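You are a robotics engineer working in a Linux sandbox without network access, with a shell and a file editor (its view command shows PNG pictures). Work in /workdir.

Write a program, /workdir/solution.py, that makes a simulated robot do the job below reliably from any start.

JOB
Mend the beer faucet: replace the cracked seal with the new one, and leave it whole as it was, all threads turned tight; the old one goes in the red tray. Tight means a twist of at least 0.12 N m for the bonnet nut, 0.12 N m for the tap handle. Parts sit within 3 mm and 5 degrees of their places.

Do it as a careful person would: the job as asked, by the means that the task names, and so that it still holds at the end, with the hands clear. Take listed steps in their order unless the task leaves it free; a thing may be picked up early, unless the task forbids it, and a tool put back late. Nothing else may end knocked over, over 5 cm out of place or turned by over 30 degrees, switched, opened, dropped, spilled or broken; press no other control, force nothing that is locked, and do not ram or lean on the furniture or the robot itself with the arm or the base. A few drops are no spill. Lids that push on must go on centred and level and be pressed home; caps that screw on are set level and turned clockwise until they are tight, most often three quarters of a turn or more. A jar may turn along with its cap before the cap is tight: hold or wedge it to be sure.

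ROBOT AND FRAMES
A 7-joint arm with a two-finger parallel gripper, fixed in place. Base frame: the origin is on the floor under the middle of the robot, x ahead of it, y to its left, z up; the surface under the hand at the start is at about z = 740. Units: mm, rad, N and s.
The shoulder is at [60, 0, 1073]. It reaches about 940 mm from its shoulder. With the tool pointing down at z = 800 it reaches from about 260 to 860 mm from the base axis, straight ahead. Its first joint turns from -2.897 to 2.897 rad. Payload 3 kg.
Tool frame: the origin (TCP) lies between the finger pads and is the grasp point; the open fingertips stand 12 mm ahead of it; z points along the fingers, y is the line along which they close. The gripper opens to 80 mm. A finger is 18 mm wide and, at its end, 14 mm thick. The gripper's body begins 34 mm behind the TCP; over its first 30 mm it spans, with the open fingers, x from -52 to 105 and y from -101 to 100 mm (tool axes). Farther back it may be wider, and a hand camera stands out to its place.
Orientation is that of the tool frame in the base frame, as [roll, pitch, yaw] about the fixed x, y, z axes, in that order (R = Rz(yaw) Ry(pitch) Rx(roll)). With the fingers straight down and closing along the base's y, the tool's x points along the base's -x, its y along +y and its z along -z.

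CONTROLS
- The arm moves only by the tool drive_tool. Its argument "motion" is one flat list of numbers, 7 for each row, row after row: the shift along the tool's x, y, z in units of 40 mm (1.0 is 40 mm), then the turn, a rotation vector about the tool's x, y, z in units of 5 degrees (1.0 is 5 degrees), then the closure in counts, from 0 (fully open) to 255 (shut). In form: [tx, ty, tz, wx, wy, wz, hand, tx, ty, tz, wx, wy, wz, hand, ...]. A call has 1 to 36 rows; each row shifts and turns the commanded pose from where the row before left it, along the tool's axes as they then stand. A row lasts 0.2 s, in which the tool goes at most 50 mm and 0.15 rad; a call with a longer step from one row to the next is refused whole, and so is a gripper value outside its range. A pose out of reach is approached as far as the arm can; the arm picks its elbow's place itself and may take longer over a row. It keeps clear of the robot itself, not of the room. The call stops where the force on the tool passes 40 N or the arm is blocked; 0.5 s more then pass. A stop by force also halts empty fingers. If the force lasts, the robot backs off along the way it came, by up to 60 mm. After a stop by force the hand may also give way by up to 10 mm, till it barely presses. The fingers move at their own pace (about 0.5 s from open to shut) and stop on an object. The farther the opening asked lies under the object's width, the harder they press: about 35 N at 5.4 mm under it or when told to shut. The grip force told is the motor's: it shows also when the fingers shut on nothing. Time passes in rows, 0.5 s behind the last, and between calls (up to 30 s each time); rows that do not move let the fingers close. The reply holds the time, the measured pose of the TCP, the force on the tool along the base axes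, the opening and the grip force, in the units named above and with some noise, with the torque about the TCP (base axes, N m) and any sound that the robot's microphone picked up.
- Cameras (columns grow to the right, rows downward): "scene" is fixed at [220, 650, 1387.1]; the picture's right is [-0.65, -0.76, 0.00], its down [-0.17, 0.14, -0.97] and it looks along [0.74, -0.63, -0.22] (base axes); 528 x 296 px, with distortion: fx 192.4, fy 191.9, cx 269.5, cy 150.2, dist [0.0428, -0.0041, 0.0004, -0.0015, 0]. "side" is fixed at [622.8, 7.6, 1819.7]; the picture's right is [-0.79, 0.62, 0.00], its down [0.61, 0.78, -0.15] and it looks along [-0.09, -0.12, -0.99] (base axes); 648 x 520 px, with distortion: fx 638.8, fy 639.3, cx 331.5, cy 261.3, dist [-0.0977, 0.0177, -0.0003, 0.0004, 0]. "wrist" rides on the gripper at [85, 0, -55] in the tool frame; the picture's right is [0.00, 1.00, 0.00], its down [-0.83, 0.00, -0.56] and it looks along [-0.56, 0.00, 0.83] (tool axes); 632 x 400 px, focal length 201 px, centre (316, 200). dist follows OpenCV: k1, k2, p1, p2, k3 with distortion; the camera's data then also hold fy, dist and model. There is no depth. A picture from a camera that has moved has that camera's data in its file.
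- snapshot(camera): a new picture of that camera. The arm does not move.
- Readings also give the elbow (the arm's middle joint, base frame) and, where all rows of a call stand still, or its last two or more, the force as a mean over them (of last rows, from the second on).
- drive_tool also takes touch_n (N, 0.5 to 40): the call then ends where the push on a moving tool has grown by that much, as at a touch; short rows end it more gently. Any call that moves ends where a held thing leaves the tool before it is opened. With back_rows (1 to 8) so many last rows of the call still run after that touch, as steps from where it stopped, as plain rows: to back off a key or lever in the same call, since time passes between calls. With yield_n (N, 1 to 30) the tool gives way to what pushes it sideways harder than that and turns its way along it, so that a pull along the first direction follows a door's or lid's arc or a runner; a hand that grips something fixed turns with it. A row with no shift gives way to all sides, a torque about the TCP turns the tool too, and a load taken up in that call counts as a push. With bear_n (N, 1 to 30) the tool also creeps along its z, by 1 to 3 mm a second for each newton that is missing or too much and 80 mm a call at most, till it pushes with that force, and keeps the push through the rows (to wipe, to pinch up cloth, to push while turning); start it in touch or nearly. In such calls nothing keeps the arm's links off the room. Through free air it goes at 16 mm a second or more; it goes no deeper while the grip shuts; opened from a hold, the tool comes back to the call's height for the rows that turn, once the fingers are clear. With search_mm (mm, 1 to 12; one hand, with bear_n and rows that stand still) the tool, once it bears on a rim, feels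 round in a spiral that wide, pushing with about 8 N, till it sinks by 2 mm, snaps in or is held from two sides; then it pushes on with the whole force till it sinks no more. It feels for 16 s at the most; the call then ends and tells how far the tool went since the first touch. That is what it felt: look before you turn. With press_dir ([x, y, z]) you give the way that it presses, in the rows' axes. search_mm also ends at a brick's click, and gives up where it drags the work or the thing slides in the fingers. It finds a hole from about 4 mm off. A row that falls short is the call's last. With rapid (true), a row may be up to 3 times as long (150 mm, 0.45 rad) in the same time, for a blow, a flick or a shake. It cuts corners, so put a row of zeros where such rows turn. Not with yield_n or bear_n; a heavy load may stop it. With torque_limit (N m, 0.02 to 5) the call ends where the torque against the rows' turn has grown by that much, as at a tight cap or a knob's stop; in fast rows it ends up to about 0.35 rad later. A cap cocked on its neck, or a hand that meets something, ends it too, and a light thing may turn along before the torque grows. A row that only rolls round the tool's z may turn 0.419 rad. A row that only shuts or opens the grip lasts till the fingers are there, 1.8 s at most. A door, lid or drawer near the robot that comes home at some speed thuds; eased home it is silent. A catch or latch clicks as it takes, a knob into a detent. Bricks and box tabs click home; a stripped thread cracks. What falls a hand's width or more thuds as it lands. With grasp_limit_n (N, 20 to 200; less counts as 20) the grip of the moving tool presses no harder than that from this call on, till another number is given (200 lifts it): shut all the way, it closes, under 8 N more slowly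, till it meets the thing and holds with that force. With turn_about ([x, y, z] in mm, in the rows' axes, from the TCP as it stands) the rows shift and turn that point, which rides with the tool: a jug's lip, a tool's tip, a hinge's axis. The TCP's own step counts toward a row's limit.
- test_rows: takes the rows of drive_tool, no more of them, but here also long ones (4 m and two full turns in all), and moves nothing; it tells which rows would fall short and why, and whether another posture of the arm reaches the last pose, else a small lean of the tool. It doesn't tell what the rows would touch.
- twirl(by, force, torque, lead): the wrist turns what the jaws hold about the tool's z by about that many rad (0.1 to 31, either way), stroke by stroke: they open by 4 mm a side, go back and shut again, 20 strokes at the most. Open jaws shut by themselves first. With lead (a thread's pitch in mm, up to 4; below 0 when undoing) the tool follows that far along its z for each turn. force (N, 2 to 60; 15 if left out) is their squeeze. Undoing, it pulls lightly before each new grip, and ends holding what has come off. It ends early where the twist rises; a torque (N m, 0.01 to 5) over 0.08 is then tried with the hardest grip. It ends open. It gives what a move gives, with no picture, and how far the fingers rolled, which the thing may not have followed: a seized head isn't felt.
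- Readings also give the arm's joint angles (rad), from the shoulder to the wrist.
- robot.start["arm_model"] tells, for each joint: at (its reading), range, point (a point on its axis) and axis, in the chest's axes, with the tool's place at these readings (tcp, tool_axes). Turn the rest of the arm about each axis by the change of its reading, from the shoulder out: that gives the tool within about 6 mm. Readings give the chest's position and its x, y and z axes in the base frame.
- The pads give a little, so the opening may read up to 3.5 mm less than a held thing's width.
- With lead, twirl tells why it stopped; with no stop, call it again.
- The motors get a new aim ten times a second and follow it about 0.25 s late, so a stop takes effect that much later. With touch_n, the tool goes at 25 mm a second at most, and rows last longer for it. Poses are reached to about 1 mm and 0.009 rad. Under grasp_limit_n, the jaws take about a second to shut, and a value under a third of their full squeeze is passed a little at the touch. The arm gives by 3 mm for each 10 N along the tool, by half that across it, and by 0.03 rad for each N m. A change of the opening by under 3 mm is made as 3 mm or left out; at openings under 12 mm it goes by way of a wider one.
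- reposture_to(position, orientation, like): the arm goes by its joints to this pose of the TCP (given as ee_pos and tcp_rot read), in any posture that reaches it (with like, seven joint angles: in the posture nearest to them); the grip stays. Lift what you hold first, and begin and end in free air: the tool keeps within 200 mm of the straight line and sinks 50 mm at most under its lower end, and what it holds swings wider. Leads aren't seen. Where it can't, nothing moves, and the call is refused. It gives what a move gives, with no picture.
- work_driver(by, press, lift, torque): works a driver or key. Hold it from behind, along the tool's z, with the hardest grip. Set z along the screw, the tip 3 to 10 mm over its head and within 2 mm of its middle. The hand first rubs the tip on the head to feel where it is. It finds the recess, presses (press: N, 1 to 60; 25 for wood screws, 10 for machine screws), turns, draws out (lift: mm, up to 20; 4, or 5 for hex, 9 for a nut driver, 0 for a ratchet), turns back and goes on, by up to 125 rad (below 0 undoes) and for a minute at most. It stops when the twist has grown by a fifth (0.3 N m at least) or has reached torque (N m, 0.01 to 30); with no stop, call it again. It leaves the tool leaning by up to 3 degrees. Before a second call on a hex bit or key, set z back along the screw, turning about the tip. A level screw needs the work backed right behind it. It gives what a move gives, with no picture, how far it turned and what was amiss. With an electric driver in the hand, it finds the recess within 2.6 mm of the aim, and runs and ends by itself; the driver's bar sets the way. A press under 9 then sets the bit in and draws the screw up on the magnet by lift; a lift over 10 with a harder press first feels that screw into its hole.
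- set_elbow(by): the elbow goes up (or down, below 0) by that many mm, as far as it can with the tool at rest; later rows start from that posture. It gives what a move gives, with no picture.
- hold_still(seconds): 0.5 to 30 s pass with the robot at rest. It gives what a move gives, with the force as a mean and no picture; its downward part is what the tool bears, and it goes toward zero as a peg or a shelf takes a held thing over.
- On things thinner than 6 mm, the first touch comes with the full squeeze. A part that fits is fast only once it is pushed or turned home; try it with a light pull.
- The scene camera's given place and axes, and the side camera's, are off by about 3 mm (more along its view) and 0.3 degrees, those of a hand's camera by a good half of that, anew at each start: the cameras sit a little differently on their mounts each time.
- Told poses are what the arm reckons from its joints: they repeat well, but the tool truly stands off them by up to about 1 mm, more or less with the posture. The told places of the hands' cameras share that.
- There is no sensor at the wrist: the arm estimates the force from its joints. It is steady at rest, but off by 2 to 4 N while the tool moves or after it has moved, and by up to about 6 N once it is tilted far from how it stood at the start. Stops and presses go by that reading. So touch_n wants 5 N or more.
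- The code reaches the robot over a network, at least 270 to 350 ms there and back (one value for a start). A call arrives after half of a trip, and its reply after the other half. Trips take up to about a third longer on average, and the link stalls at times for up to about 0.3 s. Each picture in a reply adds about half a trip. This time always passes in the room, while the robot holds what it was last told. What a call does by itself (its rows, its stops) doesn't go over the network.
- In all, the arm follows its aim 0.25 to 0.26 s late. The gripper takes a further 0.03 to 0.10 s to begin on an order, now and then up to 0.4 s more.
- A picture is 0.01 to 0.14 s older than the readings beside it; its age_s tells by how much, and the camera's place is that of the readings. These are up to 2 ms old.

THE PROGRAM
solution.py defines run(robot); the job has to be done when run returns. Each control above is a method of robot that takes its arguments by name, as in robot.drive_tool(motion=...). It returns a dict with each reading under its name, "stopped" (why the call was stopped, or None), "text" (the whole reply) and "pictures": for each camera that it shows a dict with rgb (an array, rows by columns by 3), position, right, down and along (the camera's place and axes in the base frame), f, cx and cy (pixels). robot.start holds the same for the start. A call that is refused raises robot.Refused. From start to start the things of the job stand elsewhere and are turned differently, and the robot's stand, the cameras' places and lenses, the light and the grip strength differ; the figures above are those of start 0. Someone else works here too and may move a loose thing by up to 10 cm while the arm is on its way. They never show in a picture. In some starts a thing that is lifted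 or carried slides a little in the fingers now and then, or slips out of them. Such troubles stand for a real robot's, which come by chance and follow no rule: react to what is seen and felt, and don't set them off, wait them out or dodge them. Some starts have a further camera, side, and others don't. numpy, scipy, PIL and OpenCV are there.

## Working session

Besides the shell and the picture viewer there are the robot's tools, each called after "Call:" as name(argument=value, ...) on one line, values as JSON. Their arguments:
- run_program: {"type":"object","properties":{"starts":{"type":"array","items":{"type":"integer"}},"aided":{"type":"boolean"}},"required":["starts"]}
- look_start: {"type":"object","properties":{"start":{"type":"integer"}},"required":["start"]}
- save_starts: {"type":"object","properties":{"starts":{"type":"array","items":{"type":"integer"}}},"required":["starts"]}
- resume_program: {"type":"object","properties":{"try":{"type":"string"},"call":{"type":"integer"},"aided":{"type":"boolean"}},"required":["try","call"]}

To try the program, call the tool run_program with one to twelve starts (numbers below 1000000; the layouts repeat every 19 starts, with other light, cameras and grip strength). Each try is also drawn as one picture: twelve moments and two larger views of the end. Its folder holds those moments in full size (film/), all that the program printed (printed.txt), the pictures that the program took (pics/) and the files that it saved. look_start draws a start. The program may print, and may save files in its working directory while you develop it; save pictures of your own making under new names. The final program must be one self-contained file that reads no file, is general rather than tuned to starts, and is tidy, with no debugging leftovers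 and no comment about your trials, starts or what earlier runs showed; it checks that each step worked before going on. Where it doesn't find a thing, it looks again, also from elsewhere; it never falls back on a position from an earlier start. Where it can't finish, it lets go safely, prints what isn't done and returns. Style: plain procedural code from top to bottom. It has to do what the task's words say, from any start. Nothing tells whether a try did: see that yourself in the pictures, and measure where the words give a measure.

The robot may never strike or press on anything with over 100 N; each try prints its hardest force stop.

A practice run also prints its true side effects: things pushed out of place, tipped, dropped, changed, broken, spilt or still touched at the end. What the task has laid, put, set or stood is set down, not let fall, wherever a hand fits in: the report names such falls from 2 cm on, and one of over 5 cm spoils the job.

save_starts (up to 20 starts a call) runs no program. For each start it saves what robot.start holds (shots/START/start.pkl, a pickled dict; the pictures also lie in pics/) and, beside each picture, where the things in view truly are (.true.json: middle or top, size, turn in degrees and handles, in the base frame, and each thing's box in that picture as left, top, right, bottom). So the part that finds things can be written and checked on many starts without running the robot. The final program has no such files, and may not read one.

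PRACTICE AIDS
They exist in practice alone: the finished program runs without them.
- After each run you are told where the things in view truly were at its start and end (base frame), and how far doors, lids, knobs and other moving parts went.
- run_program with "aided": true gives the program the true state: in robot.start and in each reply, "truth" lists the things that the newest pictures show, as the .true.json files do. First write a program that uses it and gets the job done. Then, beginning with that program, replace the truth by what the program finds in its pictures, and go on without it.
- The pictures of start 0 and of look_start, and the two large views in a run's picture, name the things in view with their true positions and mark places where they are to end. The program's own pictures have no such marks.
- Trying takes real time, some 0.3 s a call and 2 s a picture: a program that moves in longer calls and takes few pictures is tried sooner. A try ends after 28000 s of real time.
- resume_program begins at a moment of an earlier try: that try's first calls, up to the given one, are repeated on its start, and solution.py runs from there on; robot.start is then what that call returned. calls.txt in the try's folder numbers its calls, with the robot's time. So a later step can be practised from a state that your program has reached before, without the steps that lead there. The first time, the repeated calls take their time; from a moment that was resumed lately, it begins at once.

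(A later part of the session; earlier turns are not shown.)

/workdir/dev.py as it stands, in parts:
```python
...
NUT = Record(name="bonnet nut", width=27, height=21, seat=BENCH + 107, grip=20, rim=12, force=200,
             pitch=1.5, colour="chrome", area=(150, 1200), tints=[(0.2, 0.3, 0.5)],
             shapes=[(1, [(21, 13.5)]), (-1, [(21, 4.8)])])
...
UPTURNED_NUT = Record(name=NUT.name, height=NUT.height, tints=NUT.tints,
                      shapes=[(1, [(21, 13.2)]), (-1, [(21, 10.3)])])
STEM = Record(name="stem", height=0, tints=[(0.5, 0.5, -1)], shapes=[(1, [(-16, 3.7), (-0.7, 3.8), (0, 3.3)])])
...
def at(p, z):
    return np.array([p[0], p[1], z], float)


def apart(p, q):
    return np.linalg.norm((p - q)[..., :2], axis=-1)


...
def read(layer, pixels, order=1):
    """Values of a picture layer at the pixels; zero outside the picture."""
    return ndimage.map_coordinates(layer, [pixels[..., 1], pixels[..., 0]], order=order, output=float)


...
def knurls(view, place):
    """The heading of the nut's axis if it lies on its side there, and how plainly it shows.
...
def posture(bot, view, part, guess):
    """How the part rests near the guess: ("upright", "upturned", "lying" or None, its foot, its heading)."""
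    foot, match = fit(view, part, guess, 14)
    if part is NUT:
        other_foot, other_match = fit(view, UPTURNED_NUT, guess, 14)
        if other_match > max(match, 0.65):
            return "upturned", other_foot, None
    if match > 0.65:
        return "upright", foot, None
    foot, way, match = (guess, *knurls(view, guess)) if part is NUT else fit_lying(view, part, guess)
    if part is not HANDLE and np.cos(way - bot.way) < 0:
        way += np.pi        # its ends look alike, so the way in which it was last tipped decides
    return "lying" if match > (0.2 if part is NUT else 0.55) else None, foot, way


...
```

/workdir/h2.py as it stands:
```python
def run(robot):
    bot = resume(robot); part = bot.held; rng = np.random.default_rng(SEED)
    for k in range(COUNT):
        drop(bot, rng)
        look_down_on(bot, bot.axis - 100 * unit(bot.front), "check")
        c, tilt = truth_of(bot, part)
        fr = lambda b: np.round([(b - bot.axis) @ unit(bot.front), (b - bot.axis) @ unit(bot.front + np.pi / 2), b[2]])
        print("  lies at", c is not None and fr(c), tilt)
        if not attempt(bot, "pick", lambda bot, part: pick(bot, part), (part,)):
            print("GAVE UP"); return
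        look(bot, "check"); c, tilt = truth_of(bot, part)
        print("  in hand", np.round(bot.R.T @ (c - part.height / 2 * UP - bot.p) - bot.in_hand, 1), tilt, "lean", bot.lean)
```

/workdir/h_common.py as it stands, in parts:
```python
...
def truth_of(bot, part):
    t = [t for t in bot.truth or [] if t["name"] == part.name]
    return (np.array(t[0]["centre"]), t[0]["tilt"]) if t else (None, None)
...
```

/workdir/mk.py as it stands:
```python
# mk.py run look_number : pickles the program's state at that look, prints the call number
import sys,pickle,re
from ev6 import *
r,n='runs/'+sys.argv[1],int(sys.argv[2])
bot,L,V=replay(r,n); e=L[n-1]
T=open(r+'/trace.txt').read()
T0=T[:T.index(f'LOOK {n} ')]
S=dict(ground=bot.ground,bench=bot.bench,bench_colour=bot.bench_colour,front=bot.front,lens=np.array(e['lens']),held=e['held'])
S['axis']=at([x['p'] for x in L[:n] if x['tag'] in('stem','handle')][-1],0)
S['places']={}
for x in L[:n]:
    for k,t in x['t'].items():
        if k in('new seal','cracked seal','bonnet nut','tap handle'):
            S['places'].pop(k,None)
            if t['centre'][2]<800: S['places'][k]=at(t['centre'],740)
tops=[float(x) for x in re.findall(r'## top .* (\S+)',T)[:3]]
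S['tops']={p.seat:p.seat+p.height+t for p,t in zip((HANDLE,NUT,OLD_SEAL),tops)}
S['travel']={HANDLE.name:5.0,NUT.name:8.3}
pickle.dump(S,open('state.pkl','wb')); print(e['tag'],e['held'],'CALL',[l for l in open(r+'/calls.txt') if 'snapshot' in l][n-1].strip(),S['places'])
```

View /workdir/v/a.png

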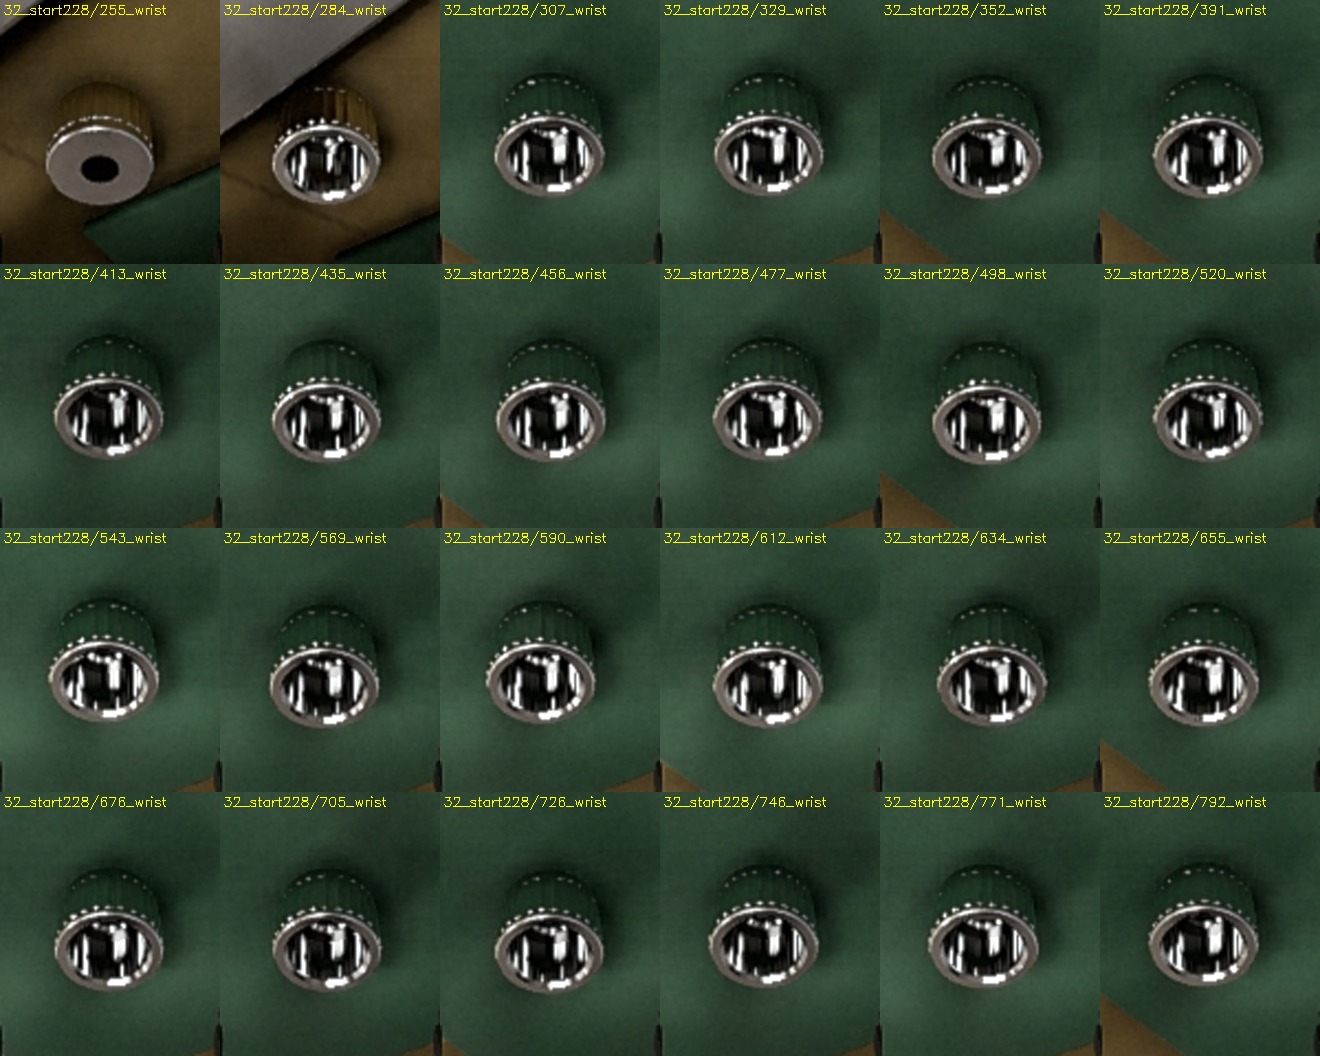

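```bash
cd /workdir && python - <<'E'
s=open('dev.py').read()
s=s.replace('''shapes=[(1, [(21, 13.2)]), (-1, [(21, 10.3)])])''','''shapes=[(1, [(21, 13.2)])])''')
s=s.replace('''        if other_match > max(match, 0.65):''','''        if other_match > 0.65 and match < 0.85 * other_match:''')
open('dev.py','w').write(s)
E
cat > h_oracle.py <<'E'
real_posture = posture
def posture(bot, view, part, guess):
    state, foot, way = real_posture(bot, view, part, guess)
    c, tilt = truth_of(bot, part)
    if c is None or apart(c, guess) > 45: true = None
    else: true = "upright" if tilt < 20 or tilt > 160 and not part.pitch else "upturned" if tilt > 160 else "lying"
    if true != state:
        print("WRONG", bot.n, state, "for", true)
        if part is NUT:
            return true, guess if c is None else at(c, guess[2]), knurls(view, guess)[0] if true == "lying" else None
    return state, foot, way
E
cat > go.sh <<'E'
#!/bin/bash
# go.sh run look seed count [oracle]
python mk.py $1 $2; (cat dev.py h_common.py; echo "SEED=$3; COUNT=$4; import shutil; shutil.copy('/workdir/state.pkl','state.pkl')"; [ -n "$5" ] && cat h_oracle.py; cat h2.py) > solution.py
E
chmod +x go.sh; for r in 237 242 3 112 244; do echo $r $(grep "LOOK.* spot" runs/027_start$r/trace.txt | awk '{print $2}'); done; ./go.sh 027_start237 15 2 5 o
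```

```text
237 10 15
242 10 15
3 10 15
112 10 15
244 10 15 54 65
spot bonnet nut CALL 205 320.5 s snapshot {'new seal': array([187., 685., 740.]), 'tap handle': array([282., 555., 740.])}
```

```bash
cd /workdir && ls && wc -l dev.py solution.py && cat go.sh && cat h_common.py h_oracle.py h2.py
```

```text
aided.py
aided2.py
base2.py
body.py
col.py
crops.py
data.py
dev.py
dev_v1.py
dev_v2.py
dev_v3.py
ev1.py
ev10.py
ev2.py
ev3.py
ev4.py
ev5.py
ev6.py
ev7.py
ev8.py
ev9.out
ev9.py
go.sh
h1.py
h2.py
h_common.py
h_oracle.py
lib.py
mg.py
mk.py
mont.py
ortho.py
ov.py
pics
runs
shots
show.py
solution.py
start0
state.pkl
summ.py
t1.py
t2.py
tr.sh
tune.py
v
vis.py
  1144 dev.py
  1199 solution.py
  2343 total
#!/bin/bash
# go.sh run look seed count [oracle]
python mk.py $1 $2; (cat dev.py h_common.py; echo "SEED=$3; COUNT=$4; import shutil; shutil.copy('/workdir/state.pkl','state.pkl')"; [ -n "$5" ] && cat h_oracle.py; cat h2.py) > solution.py


import pickle
PARTS = {p.name: p for p in (HANDLE, NUT, OLD_SEAL, NEW_SEAL)}
def resume(robot):
    S = pickle.load(open("/workdir/state.pkl", "rb"))
    bot = new_bot(robot)
    bot.__dict__.update(S)
    note(bot, robot.start)
    bot.lean = 0.0
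    if bot.held:
        bot.held = PARTS[bot.held]; bot.opening = 0; bot.held_width = bot.width; bot.in_hand = bot.held.grip * UP
    return bot
def truth_of(bot, part):
    t = [t for t in bot.truth or [] if t["name"] == part.name]
    return (np.array(t[0]["centre"]), t[0]["tilt"]) if t else (None, None)
def drop(bot, rng, low=False):
    part = bot.held
    rise(bot, carry_height(part))
    F = unit(bot.front); Lf = unit(bot.front + np.pi / 2)
    place, _ = choose_place(bot, [(part.grip, 0.0)])
    s = rng.uniform(0.3, 1.0)
    p = at(bot.axis + s * (place - bot.axis), carry_height(part))
    transit(bot, p, facing(bearing(p) + rng.uniform(-0.5, 0.5)))
    if s > 0.75:
        move(bot, at(p, rng.uniform(BENCH + part.grip + 60, p[2])))
    bot.held, bot.in_hand, bot.opening = None, None, 60
    drive(bot, [row(bot, rng.normal(0, 2, 3) * [1, 1, 0], rng.normal(0, 0.03, 3))] * 3)
    bot.places[part.name] = at(bot.p, BENCH)
    print("DROP from", np.round(bot.p - bot.axis))
    rise(bot, HIGH)
real_posture = posture
def posture(bot, view, part, guess):
    state, foot, way = real_posture(bot, view, part, guess)
    c, tilt = truth_of(bot, part)
    if c is None or apart(c, guess) > 45: true = None
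    else: true = "upright" if tilt < 20 or tilt > 160 and not part.pitch else "upturned" if tilt > 160 else "lying"
    if true != state:
        print("WRONG", bot.n, state, "for", true)
        if part is NUT:
            return true, guess if c is None else at(c, guess[2]), knurls(view, guess)[0] if true == "lying" else None
    return state, foot, way
def run(robot):
    bot = resume(robot); part = bot.held; rng = np.random.default_rng(SEED)
    for k in range(COUNT):
        drop(bot, rng)
        look_down_on(bot, bot.axis - 100 * unit(bot.front), "check")
        c, tilt = truth_of(bot, part)
        fr = lambda b: np.round([(b - bot.axis) @ unit(bot.front), (b - bot.axis) @ unit(bot.front + np.pi / 2), b[2]])
        print("  lies at", c is not None and fr(c), tilt)
        if not attempt(bot, "pick", lambda bot, part: pick(bot, part), (part,)):
            print("GAVE UP"); return
        look(bot, "check"); c, tilt = truth_of(bot, part)
        print("  in hand", np.round(bot.R.T @ (c - part.height / 2 * UP - bot.p) - bot.in_hand, 1), tilt, "lean", bot.lean)
```

```bash
cd /workdir && sed -n 1,520p dev.py
```

```text
"""Replaces the cracked seal of a beer faucet, guided by the wrist camera and by touch.

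Lengths are in mm, angles in rad, places in the robot's base frame. A part's "foot" is the
middle of its underside. A "heading" is the compass direction in which the wrist camera looks.
"""
import json  #DEV
from itertools import islice
from types import SimpleNamespace as Record

import cv2
import numpy as np
from scipy import ndimage
from scipy.spatial.transform import Rotation

UP = np.array([0.0, 0.0, 1.0])
SHOULDER = np.array([60.0, 0.0, 0.0])
BENCH = 740.0                   # height of the bench top
STEM_TOP = BENCH + 158
HIGH = BENCH + 250              # at this height the hand clears the faucet
OVER_LEAFLET = BENCH + 360      # and at this one, with a part in it, the leaflet behind the faucet
TIP = 12.0                      # the fingertips stand this far ahead of the TCP
HOVER = 32.0                    # things are measured with their top this far under the TCP
ROLL_LEFT, ROLL_RIGHT = -3.2, 0.3       # the last joint's stroke when screwing
TURNS = np.linspace(-0.7, 3.1, 39)      # headings that suit the wrist, counted from straight outward
FORWARD, BACKWARD = 0.43, -0.77         # how far the hand can lean while it is near the bench

# The ground map: a label for each cell of a grid on the bench's plane.
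OTHER, BARE, MATTED, TRAY = range(4)
LEVELS = np.array([0.0, 0.0, 6.0, 4.0])         # their heights over the bench
CELL = 4.0
CELLS = np.stack(np.meshgrid(np.arange(-700, 1150, CELL), np.arange(-1100, 1100, CELL), [BENCH],
                             indexing="ij"), -1)[:, :, 0]

# The faucet as blocks about its stem: (half width, from, to toward the spout, height).
FAUCET = [(60, -120, 70, 12), (16, -112, 54, 128), (28, -88, -60, 128), (8, -8, 8, 160)]

# seat: height of the foot on the faucet; grip: height of the TCP over the foot when held;
# rim: radius of its underside's rim; area: range of its size in a picture (mm^2); tints: colour weights that make it stand out;
# shapes: its outlines as (height, radius) profiles, with sign -1 for a hole.
HANDLE = Record(name="tap handle", width=26, height=82, seat=BENCH + 142, grip=56, rim=6.5, force=200,
                pitch=1.6, colour="black", area=(250, 2600), tints=[(-0.33, -0.33, -0.33)],
                shapes=[(1, [(14, 8.5), (66, 13), (79, 12), (82, 10)])])
NUT = Record(name="bonnet nut", width=27, height=21, seat=BENCH + 107, grip=20, rim=12, force=200,
             pitch=1.5, colour="chrome", area=(150, 1200), tints=[(0.2, 0.3, 0.5)],
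             shapes=[(1, [(21, 13.5)]), (-1, [(21, 4.8)])])
OLD_SEAL = Record(name="cracked seal", width=18, height=8, seat=BENCH + 115, grip=13.5, rim=6.5, force=20,
                  pitch=0, colour="brown", area=(40, 500), tints=[(1, -1, 0), (-1, 1, 0)],
                  shapes=[(1, [(0, 9), (8, 9)])])
NEW_SEAL = Record(name="new seal", width=18, height=8, seat=BENCH + 115, grip=13.5, rim=6.5, force=20,
                  pitch=0, colour="blue", area=(60, 600), tints=[(-1, 0, 1)],
                  shapes=[(1, [(0, 9), (8, 9)])])
UPTURNED_NUT = Record(name=NUT.name, height=NUT.height, tints=NUT.tints,
                      shapes=[(1, [(21, 13.2)])])
STEM = Record(name="stem", height=0, tints=[(0.5, 0.5, -1)], shapes=[(1, [(-16, 3.7), (-0.7, 3.8), (0, 3.3)])])

# Ways over the mast on the robot's stand, as (bearing, radius, height, heading, lean).
OVER_MAST = [
    [(2.4, 540, 1250, 2.0, 0), (3.0, 560, 1700, 3.0, 1.57), (3.0, 300, 1750, 3.0, 1.57), (1.0, 300, 1750, 1.0, 1.57)],
    [(2.4, 600, 1250, 2.0, 0), (2.8, 480, 1700, 2.8, 1.0), (2.8, 300, 1750, 2.8, 1.57), (1.0, 300, 1750, 1.0, 1.57)],
    [(2.4, 540, 1250, 2.0, 0), (3.0, 560, 1550, 3.0, 1.0), (3.0, 250, 1850, 3.0, 2.2), (1.0, 250, 1850, 1.0, 2.2)],
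]


class Trouble(Exception):
    """A step did not work out."""


def log(*a):  #DEV
    with open("trace.txt", "a") as f:  #DEV
        print(*[np.round(x, 2) if isinstance(x, (float, np.ndarray)) else x for x in a], file=f)  #DEV
def say(*a):  #DEV
    log("##", *a)  #DEV
    if a[0] not in ("ring", "top", "slide", "tight", "level", "axis"): print(*[np.round(x, 1) if isinstance(x, (float, np.ndarray)) else x for x in a])  #DEV
# ---------------------------------------------------------------- geometry

def wrap(angle, middle=0.0):
    return (angle - middle + np.pi) % (2 * np.pi) - np.pi + middle


def unit(angle):
    return np.stack([np.cos(angle), np.sin(angle), 0.0 * angle], -1)


def at(p, z):
    return np.array([p[0], p[1], z], float)


def apart(p, q):
    return np.linalg.norm((p - q)[..., :2], axis=-1)


def bearing(p):
    return np.arctan2(p[..., 1] - SHOULDER[1], p[..., 0] - SHOULDER[0])


def radius(p):
    return apart(p, SHOULDER)


def polar(angle, r, z):
    return at(SHOULDER + r * unit(angle), z)


def spin(vector):
    return Rotation.from_rotvec(vector).as_matrix()


def heading(R):
    return np.arctan2(-R[0, 1], R[1, 1])


def facing(head, lean=0.0):
    """The tool's orientation with the fingers down, leaning toward the heading."""
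    return spin(head * UP) @ spin([0.0, -lean, 0.0]) @ np.diag([-1.0, 1.0, -1.0])


# ---------------------------------------------------------------- motion

def note(bot, reply):
    bot.p = np.array(reply["ee_pos"], float)
    bot.R = Rotation.from_euler("xyz", reply["tcp_rot"]).as_matrix()
    bot.roll = reply["joint angles"][6]
    bot.width = reply["grip_width"]
    log(f"    t{reply['t']} p{reply['ee_pos']} r{reply['tcp_rot']} F{reply['ft_force']} Tz{reply['torque'][2]} w{bot.width} q7 {bot.roll} {(reply['stopped'] or '')[:170]}", *[f"{k}={v}" for k, v in reply.items() if "sound" in k or "heard" in k])  #DEV
    if reply["stopped"] and "as much as was asked" not in reply["stopped"] and "torque grew" not in reply["stopped"]: say("STOP", reply["t"], reply["stopped"][:160])  #DEV


def row(bot, shift=(0, 0, 0), turn=(0, 0, 0)):
    """One row of drive_tool; shift and turn are in the tool's axes."""
    return [*(np.asarray(shift) / 40), *(np.degrees(turn) / 5), 255 * (1 - bot.opening / 80)]


def drive(bot, rows, **options):
    """Runs the rows and tells whether they were stopped by a touch or a torque asked for."""
    for first in range(0, len(rows), 36):
        motion = [float(x) for one in rows[first:first + 36] for x in one]
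        reply = bot.robot.drive_tool(motion=motion, **options)
        note(bot, reply)
        if bot.held and bot.width < bot.held_width - 6:
            name, bot.held, bot.in_hand = bot.held.name, None, None
            bot.places[name] = at(bot.p, BENCH)
            raise Trouble(f"the {name} slipped out of the fingers")
        if "out of reach" in reply["text"]:
            raise Trouble("a pose was out of reach")
        if reply["stopped"]:
            if not options.keys() & {"touch_n", "torque_limit", "search_mm"}:
                raise Trouble(f"the arm was stopped: {reply['stopped']}")
            return True
    return False


def path(bot, p0, R0, head0, p1, R1, head1, step, most=999):
    """Rows that swing round the shoulder from one pose to another, by unwrapped headings."""
    a, b = (np.array([bearing(p), radius(p), p[2]]) for p in (p0, p1))
    lean0, lean1 = spin(-head0 * UP) @ R0, spin(-head1 * UP) @ R1
    tilt = Rotation.from_matrix(lean0.T @ lean1).as_rotvec()
    length = np.linalg.norm((b - a) * [max(a[1], b[1]), 1, 1])
    count = int(np.clip(np.ceil(max(length / step, (np.linalg.norm(tilt) + abs(head1 - head0)) / 0.145)), 1, most))
    rows = []
    for s in np.arange(1, count + 1) / count:
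        p, R = polar(*(a + (b - a) * s)), spin((head0 + (head1 - head0) * s) * UP) @ lean0 @ spin(tilt * s)
        rows.append(row(bot, R0.T @ (p - p0), Rotation.from_matrix(R0.T @ R).as_rotvec()))
        p0, R0 = p, R
    return rows


def move(bot, p, R=None, step=35.0, **options):
    head0 = wrap(heading(bot.R), bearing(bot.p) - bot.roll)
    R, head1 = (bot.R, head0) if R is None else (R, wrap(heading(R), bearing(p) + 0.9))
    step = min(step, 16) if bot.held else step
    return drive(bot, path(bot, bot.p, bot.R, head0, p, R, head1, step), **options)


def settle(bot, p, R=None, step=15.0):
    """Moves, then takes out what the arm has left of the way."""
    move(bot, p, R, step)
    for _ in range(4):
        if apart(p, bot.p) < 0.4 and abs(p[2] - bot.p[2]) < 0.8:
            break
        drive(bot, [row(bot, 0.7 * bot.R.T @ (p - bot.p))])


def rise(bot, z, step=20.0):
    if bot.p[2] < z - 1:
        move(bot, at(bot.p, z), step=step)


def lower(bot, z, force=6, step=1.5):
    """Goes straight down to z at most, and tells whether something was touched on the way."""
    return move(bot, at(bot.p, z), step=step, touch_n=force) or bot.p[2] > z + 2


def carry_height(part):
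    """At this height of the TCP the held part clears the stem, even if it slides down a little."""
    return STEM_TOP + part.grip + 12 + 0.3 * part.height


def behind_faucet(bot, p):
    return (p - bot.axis) @ unit(bot.front) > 60


def transit(bot, p, R):
    """Goes to a pose over the bench, rising first."""
    if behind_faucet(bot, bot.p) or behind_faucet(bot, p):
        rise(bot, OVER_LEAFLET)
        move(bot, at(p, OVER_LEAFLET), R)
    else:
        rise(bot, p[2])
    move(bot, p, R)


def approach(bot, p, R):
    """Goes down among the things on the bench, slowly, and backs off if it meets one."""
    start = bot.p
    if move(bot, p, R, touch_n=12):
        bot.bumps.append((p, heading(R)))
        move(bot, start)
        raise Trouble("the hand met something on its way down")


def jaws(bot, opening):
    bot.held, bot.in_hand, bot.opening = None, None, opening
    drive(bot, [row(bot)])


def grasp(bot, part, width=None):
    bot.opening = 0
    drive(bot, [row(bot)], grasp_limit_n=part.force)
    if abs(bot.width - (width or part.width) + 0.5) > 2.5:
        raise Trouble(f"the fingers missed the {part.name}")
    bot.held, bot.held_width = part, bot.width


def withdraw(bot, z):
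    """Backs the hand out along its fingers, and straightens it on the way up to z."""
    if bot.R[2, 2] > -0.999:
        move(bot, bot.p - np.clip(z - bot.p[2], 0, 110) * bot.R[:, 2], step=15)
    move(bot, at(bot.p, max(z, bot.p[2])), facing(heading(bot.R)), step=20)


def roll_rows(bot, goal):
    count = int(np.ceil(abs(goal - bot.roll) / 0.41 + 1e-6))
    return [row(bot, turn=(0, 0, (goal - bot.roll) / count))] * count


# ---------------------------------------------------------------- vision

def look(bot, tag=""):
    """A wrist picture with the camera's place corrected, and masks of the colours in it."""
    reply = bot.robot.snapshot(camera="wrist")  #DEV
    bot.n += 1; bot.truth = reply.get("truth")  #DEV
    with open("log.jsonl", "a") as f:  #DEV
        f.write(json.dumps(dict(n=bot.n, tag=tag, p=bot.p.tolist(), R=bot.R.tolist(), w=bot.width, lens=bot.lens.tolist(), held=bot.held and bot.held.name, truth=reply.get("truth"))) + "\n")  #DEV
    log("  LOOK", bot.n, tag, *[f"{t['name']} {t['centre']} {t['tilt']};" for t in reply.get("truth") or [] if t["name"] in ("new seal", "cracked seal", "bonnet nut", "tap handle")])  #DEV
    return describe(bot, reply["pictures"]["wrist"])  #DEV
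    return describe(bot, bot.robot.snapshot(camera="wrist")["pictures"]["wrist"])


def describe(bot, picture):
    view = Record(rgb=picture["rgb"].astype(np.float32), f=picture["f"],
                  position=np.array(picture["position"]) - bot.R @ bot.lens,
                  axes=np.array([picture["right"], picture["down"], picture["along"]]),
                  centre=np.array([picture["cx"], picture["cy"]]) - 0.5)
    v, u = np.indices(view.rgb.shape[:2])
    side = np.abs(u - view.centre[0])
    hand = (v > 365) | (v > 248) & (side < 128 + 0.9 * (v - 248)) & (side > (66 if bot.width > 75 else -1))
    view.clear = ~(hand | (v > 160) & (side < 45) & (bot.held is not None))

    smooth = cv2.GaussianBlur(view.rgb, (0, 0), 0.7) / 255
    hue, sat, val = cv2.split(cv2.cvtColor(smooth, cv2.COLOR_RGB2HSV))
    lit = val > 0.12
    view.olive = lit & (hue > 30) & (hue < 78) & (sat > 0.25) & (sat < 0.75)
    view.brown = lit & (hue >= 14)
    if bot.bench_colour is not None:
        bench_hue, bench_sat = bot.bench_colour
        view.olive &= (np.abs(hue - bench_hue) < 14) & (sat > bench_sat - 0.13)
        view.brown &= (hue < bench_hue - 7) & (sat > bench_sat + 0.1)
    view.green = lit & (hue > 95) & (hue < 185) & (sat > 0.25)
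    view.blue = lit & (hue > 195) & (hue < 240) & (sat > 0.42)
    view.red = lit & ((hue < 14) | (hue > 345)) & (sat > 0.42)
    view.brown |= ndimage.binary_fill_holes(view.red) & ~view.red
    view.black = (val < 0.2) & (sat * val < 0.06)
    view.ground = BARE * view.olive + MATTED * view.green + TRAY * view.red
    view.chrome = (view.ground == OTHER) & ~view.black & (sat < 0.4)
    view.hue, view.sat = hue, sat
    return view


def project(view, points):
    d = (points - view.position) @ view.axes.T
    return view.centre + view.f * d[..., :2] / np.maximum(d[..., 2:], 1e-3)


def onto_plane(view, pixels, z):
    rays = np.concatenate([(pixels - view.centre) / view.f, np.ones_like(pixels[..., :1])], -1) @ view.axes
    return view.position + rays * (z - view.position[2]) / np.minimum(rays[..., 2:], -1e-3)


def read(layer, pixels, order=1):
    """Values of a picture layer at the pixels; zero outside the picture."""
    return ndimage.map_coordinates(layer, [pixels[..., 1], pixels[..., 0]], order=order, output=float)


def outline(view, part, foot):
    """Points on the part's silhouette, from its foot, and their normals in the picture."""
    circle = unit(np.linspace(0, 2 * np.pi, 60, endpoint=False))
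    points, normals = [], []
    for sign, profile in part.shapes:
        cloud = np.vstack([height * UP + r * circle for height, r in profile])
        if hasattr(part, "way"):
            cloud = cloud @ spin(part.tilt * unit(part.way + np.pi / 2)).T + part.height * UP
        pixels = project(view, foot + cloud)
        hull = cv2.convexHull(pixels.astype(np.float32), returnPoints=False).ravel()
        hull = np.append(hull, hull[0])
        edges = np.diff(pixels[hull], axis=0)
        lengths = np.linalg.norm(edges, axis=1)
        way = np.append(0, np.cumsum(lengths))
        marks = np.linspace(0.01, way[-1], int(np.clip(way[-1] / 2, 24, 150)), endpoint=False)
        k = np.searchsorted(way, marks) - 1
        points.append(np.stack([np.interp(marks, way, c) for c in cloud[hull].T], 1))
        normals.append(sign * edges[k, ::-1] * [1, -1] / lengths[k, None])
    points, normals = np.vstack(points), np.vstack(normals)
    real = points[:, 2] > -15       # the stem's outline is open at its lower end
    return points[real], normals[real]


def fit(view, part, guess, reach=8.0):
    """Lays the part's outline on the picture's edges: its foot, and the share of it that matches."""
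    return max((fit_in(view.rgb @ np.float32(tint), view, part, guess, reach) for tint in part.tints),
               key=lambda result: result[1])


def fit_in(layer, view, part, guess, reach):
    def contrast(pixels, gap):
        return read(layer, pixels - gap * normals) - read(layer, pixels + gap * normals)

    points, normals = outline(view, part, guess)
    offsets = np.arange(-reach, reach + 0.1, np.clip(reach / 25, 0.8, 2.2))
    feet = guess + np.stack(np.meshgrid(offsets, offsets, [0.0]), -1).reshape(-1, 3)
    steps = contrast(project(view, feet[:, None] + points), 2.0)
    foot = feet[(steps / np.sqrt(np.abs(steps) + 4)).mean(1).argmax()]

    for span in (3.0, 2.5, 2.0, 2.0):
        points, normals = outline(view, part, foot)
        pixels = project(view, foot + points)
        across = np.arange(-span, span + 0.01, 0.1)
        steps = contrast(pixels + across[:, None, None] * normals, 0.8)
        peak = steps.max(0)
        crest = np.maximum(steps - 0.6 * peak, 0) + 1e-9
        miss = across @ crest / crest.sum(0)
        sharp = (peak > 5) & (np.abs(across[steps.argmax(0)]) < span - 0.15)
        J = np.stack([((project(view, foot + points + e) - pixels) * normals).sum(1) for e in np.eye(3)], 1)
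        shift = np.zeros(3)
        for _ in range(8):
            weighted = J.T * sharp * np.minimum(peak / 25, 1) / (1 + 4 * (miss - J @ shift) ** 2)
            shift = np.linalg.solve(weighted @ J + np.diag([0.01, 0.01, 0.1]),
                                    weighted @ miss + 0.1 * (guess[2] - foot[2]) * UP)
        foot = foot + shift
    top = onto_plane(view, project(view, foot + part.height * UP), guess[2] + part.height)
    match = np.mean(sharp & (np.abs(miss - J @ shift) < 0.8))
    log("  fit", part.name, at(top, guess[2]), "off", (top - guess)[:2], "dz", foot[2] - guess[2], "match", match)  #DEV
    return at(top, guess[2]), match


def on_its_side(part, way):
    """The part as it lies with its top toward a heading; its foot is then under its thickest place."""
    middle, tilt = (65, 1.51) if part is HANDLE else (part.height / 2, np.pi / 2)
    return Record(name=part.name, height=part.width / 2, tints=part.tints, way=way, tilt=tilt,
                  shapes=[(1, [(height - middle, r) for height, r in part.shapes[0][1]])])


def fit_lying(view, part, guess):
    """The foot, heading and match of a part that lies on its side."""
    ways = np.arange(0, 2 * np.pi, 0.17)
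    for reach in (12 + part.height / 2, 8):
        fits = [(*fit(view, on_its_side(part, way), guess, reach), way) for way in ways]
        guess, match, way = max(fits, key=lambda result: result[1])
        ways = way + np.linspace(-0.12, 0.12, 9)
    return guess, way, match


def knurls(view, place):
    """The heading of the nut's axis if it lies on its side there, and how plainly it shows.

    Its outline is lost in what it mirrors, but its knurls show as stripes along its axis."""
    offsets = np.arange(-24, 24.1, 0.6)
    points = place + np.stack(np.meshgrid(offsets, offsets, [NUT.width - 3], indexing="ij"), -1)[:, :, 0]
    patch = np.log(read(view.rgb.mean(2), project(view, points)) + 30)
    slopes = np.gradient(patch - ndimage.gaussian_filter(patch, 3))
    doubled = (slopes[0] + 1j * slopes[1]) ** 2
    stripes = np.average(doubled / (np.abs(doubled) + 0.004), weights=np.exp(-apart(points, place) ** 2 / 100))
    log("  knurls", np.angle(stripes) / 2 + np.pi / 2, np.abs(stripes))  #DEV
    return np.angle(stripes) / 2 + np.pi / 2, np.abs(stripes)


def cell_of(points):
    index = np.round((points - CELLS[0, 0])[..., :2] / CELL).astype(int)
    return tuple(np.moveaxis(np.clip(index, 0, np.array(CELLS.shape[:2]) - 1), -1, 0))


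def ground_in(view):
    """The ground map as this view shows it, and which of its cells the view shows."""
    pixels = project(view, CELLS)
    seen = read(view.clear, pixels, 0) > 0
    return read(view.ground, pixels, 0).astype(int) * seen, seen


def update_ground(bot, view):
    ground, seen = ground_in(view)
    fresh = seen & (apart(CELLS, view.position) < 260)
    bot.ground[fresh] = ground[fresh]


def sizes(mask):
    """For each element of the mask, the size of the patch that it belongs to."""
    labels, _ = ndimage.label(mask)
    return np.bincount(labels.ravel())[labels] * mask


def largest(mask):
    size = sizes(mask)
    return mask & (size == size.max())


def room(mask):
    """For each cell of the ground map, the distance to the nearest cell of the mask."""
    return cv2.distanceTransform(np.uint8(~mask), cv2.DIST_L2, cv2.DIST_MASK_PRECISE) * CELL


def convex(mask):
    filled = np.zeros(mask.shape, np.uint8)
    if mask.any():
        cv2.fillConvexPoly(filled, cv2.convexHull(cv2.findNonZero(mask.astype(np.uint8))), 1)
    return filled > 0


def blobs(bot, view, part):
    """Places on the bench where a patch of the part's colour and size lies."""
    pixels = np.stack(np.indices(view.clear.shape)[::-1], -1).astype(float)
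    heights = ndimage.maximum_filter(relief(bot, part), 3)
    free = view.clear.copy()
    for height in range(30, 200, 10):
        free &= heights[cell_of(onto_plane(view, pixels, BENCH + height))] < height
    raised = heights[cell_of(onto_plane(view, pixels, BENCH + 10))] >= 12
    floor = (view.ground != OTHER) | raised
    mask = sizes(~ndimage.binary_closing(getattr(view, part.colour) & free, iterations=2)) < 400
    if part is not HANDLE:
        mask &= bot.bench[cell_of(onto_plane(view, pixels, BENCH))]
    if part is NUT:
        mask &= ~raised
    labels, _ = ndimage.label(ndimage.binary_opening(mask, iterations=part.width // 9))
    off_bench = room(bot.bench)
    places = []
    for label, box in enumerate(ndimage.find_objects(labels), 1):
        box = tuple(slice(max(s.start - 7, 0), s.stop + 7) for s in box)
        patch = labels[box] == label
        p = onto_plane(view, pixels[box][patch].mean(0), BENCH + 0.6 * part.height)
        ray = p - view.position
        area = patch.sum() * (ray @ view.axes[2]) ** 3 / np.linalg.norm(ray) / view.f ** 2
        if part.area[0] < area < part.area[1] and off_bench[cell_of(p)] < 30:
            around = ndimage.binary_dilation(patch, iterations=6) & ~ndimage.binary_dilation(patch, iterations=3)
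            if np.mean(floor[box][around]) > 0.4:
                places.append(at(p, BENCH))
                log("  blob", part.name, p, area, np.mean(floor[box][around]))  #DEV
    return places


# ---------------------------------------------------------------- finding the work

def leave_start(bot):
    """Brings the hand to a first vantage point, over the stand's mast if that is in the way."""
    bot.opening = 80
    side = float(np.clip(bearing(bot.p), -1.2, 1.2))
    for detour in [[]] + OVER_MAST:
        p, R, head = bot.p, bot.R, wrap(heading(bot.R), bearing(bot.p) - bot.roll)
        legs = []
        for angle, r, z, goal, lean in detour + [(side, 500, 1190, side, -0.2)]:
            legs.append((p, R, head, polar(angle, r, z), facing(goal, lean), goal))
            p, R, head = legs[-1][3:]
        rows = [one for leg in legs for one in path(bot, *leg, 35.0, 36 // len(legs))]
        if "would fall short" not in bot.robot.test_rows(motion=[float(x) for one in rows for x in one]):
            log("route", len(detour) and OVER_MAST.index(detour) + 1)  #DEV
            for leg in legs:
                drive(bot, path(bot, bot.p, bot.R, wrap(heading(bot.R), leg[2]), *leg[3:], 35.0))
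            return
    raise Trouble("there is no way from the start to the bench")


def survey(bot, middle):
    """Three views from high over the bench."""
    bot.opening = 80
    rise(bot, HIGH)
    views = []
    for angle in np.minimum(middle + np.array([0.33, 0, -0.33]), 1.7):
        move(bot, polar(angle, 590, 1130), facing(angle, -0.3))
        views.append(look(bot, "survey"))
    return views


def map_bench(bot, views):
    votes = np.array([ground_in(view)[0] for view in views])
    bot.ground = np.array([(votes == label).sum(0) * (label != OTHER) for label in range(4)]).argmax(0)
    agreed = (votes != OTHER).sum(0) >= 2
    bot.bench = convex(largest(ndimage.binary_opening(ndimage.binary_closing(agreed), iterations=4)))


def spot_handle(bot, views):
    """Where a black upright of the handle's size stands at the faucet's height, or None."""
    feet = CELLS[bot.bench] + (HANDLE.seat - BENCH) * UP
    core = feet[:, None] + np.arange(24, 72, 6)[:, None] * UP
    scores = []
    for view in views:
        toward = feet - view.position
        aside = 21 * unit(np.arctan2(toward[:, 1], toward[:, 0]) + np.pi / 2)[:, None]
        black = (view.black & view.clear).astype(float)
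        inner, left, right = (read(black, project(view, core + d)).mean(1) for d in (0, aside, -aside))
        scores.append(inner - (left + right) / 2)
    score = np.sum(scores, 0)
    log("  handle score", score.max() if len(score) else None)  #DEV
    return feet[score.argmax()] if len(feet) and score.max() > 1.2 else None
```

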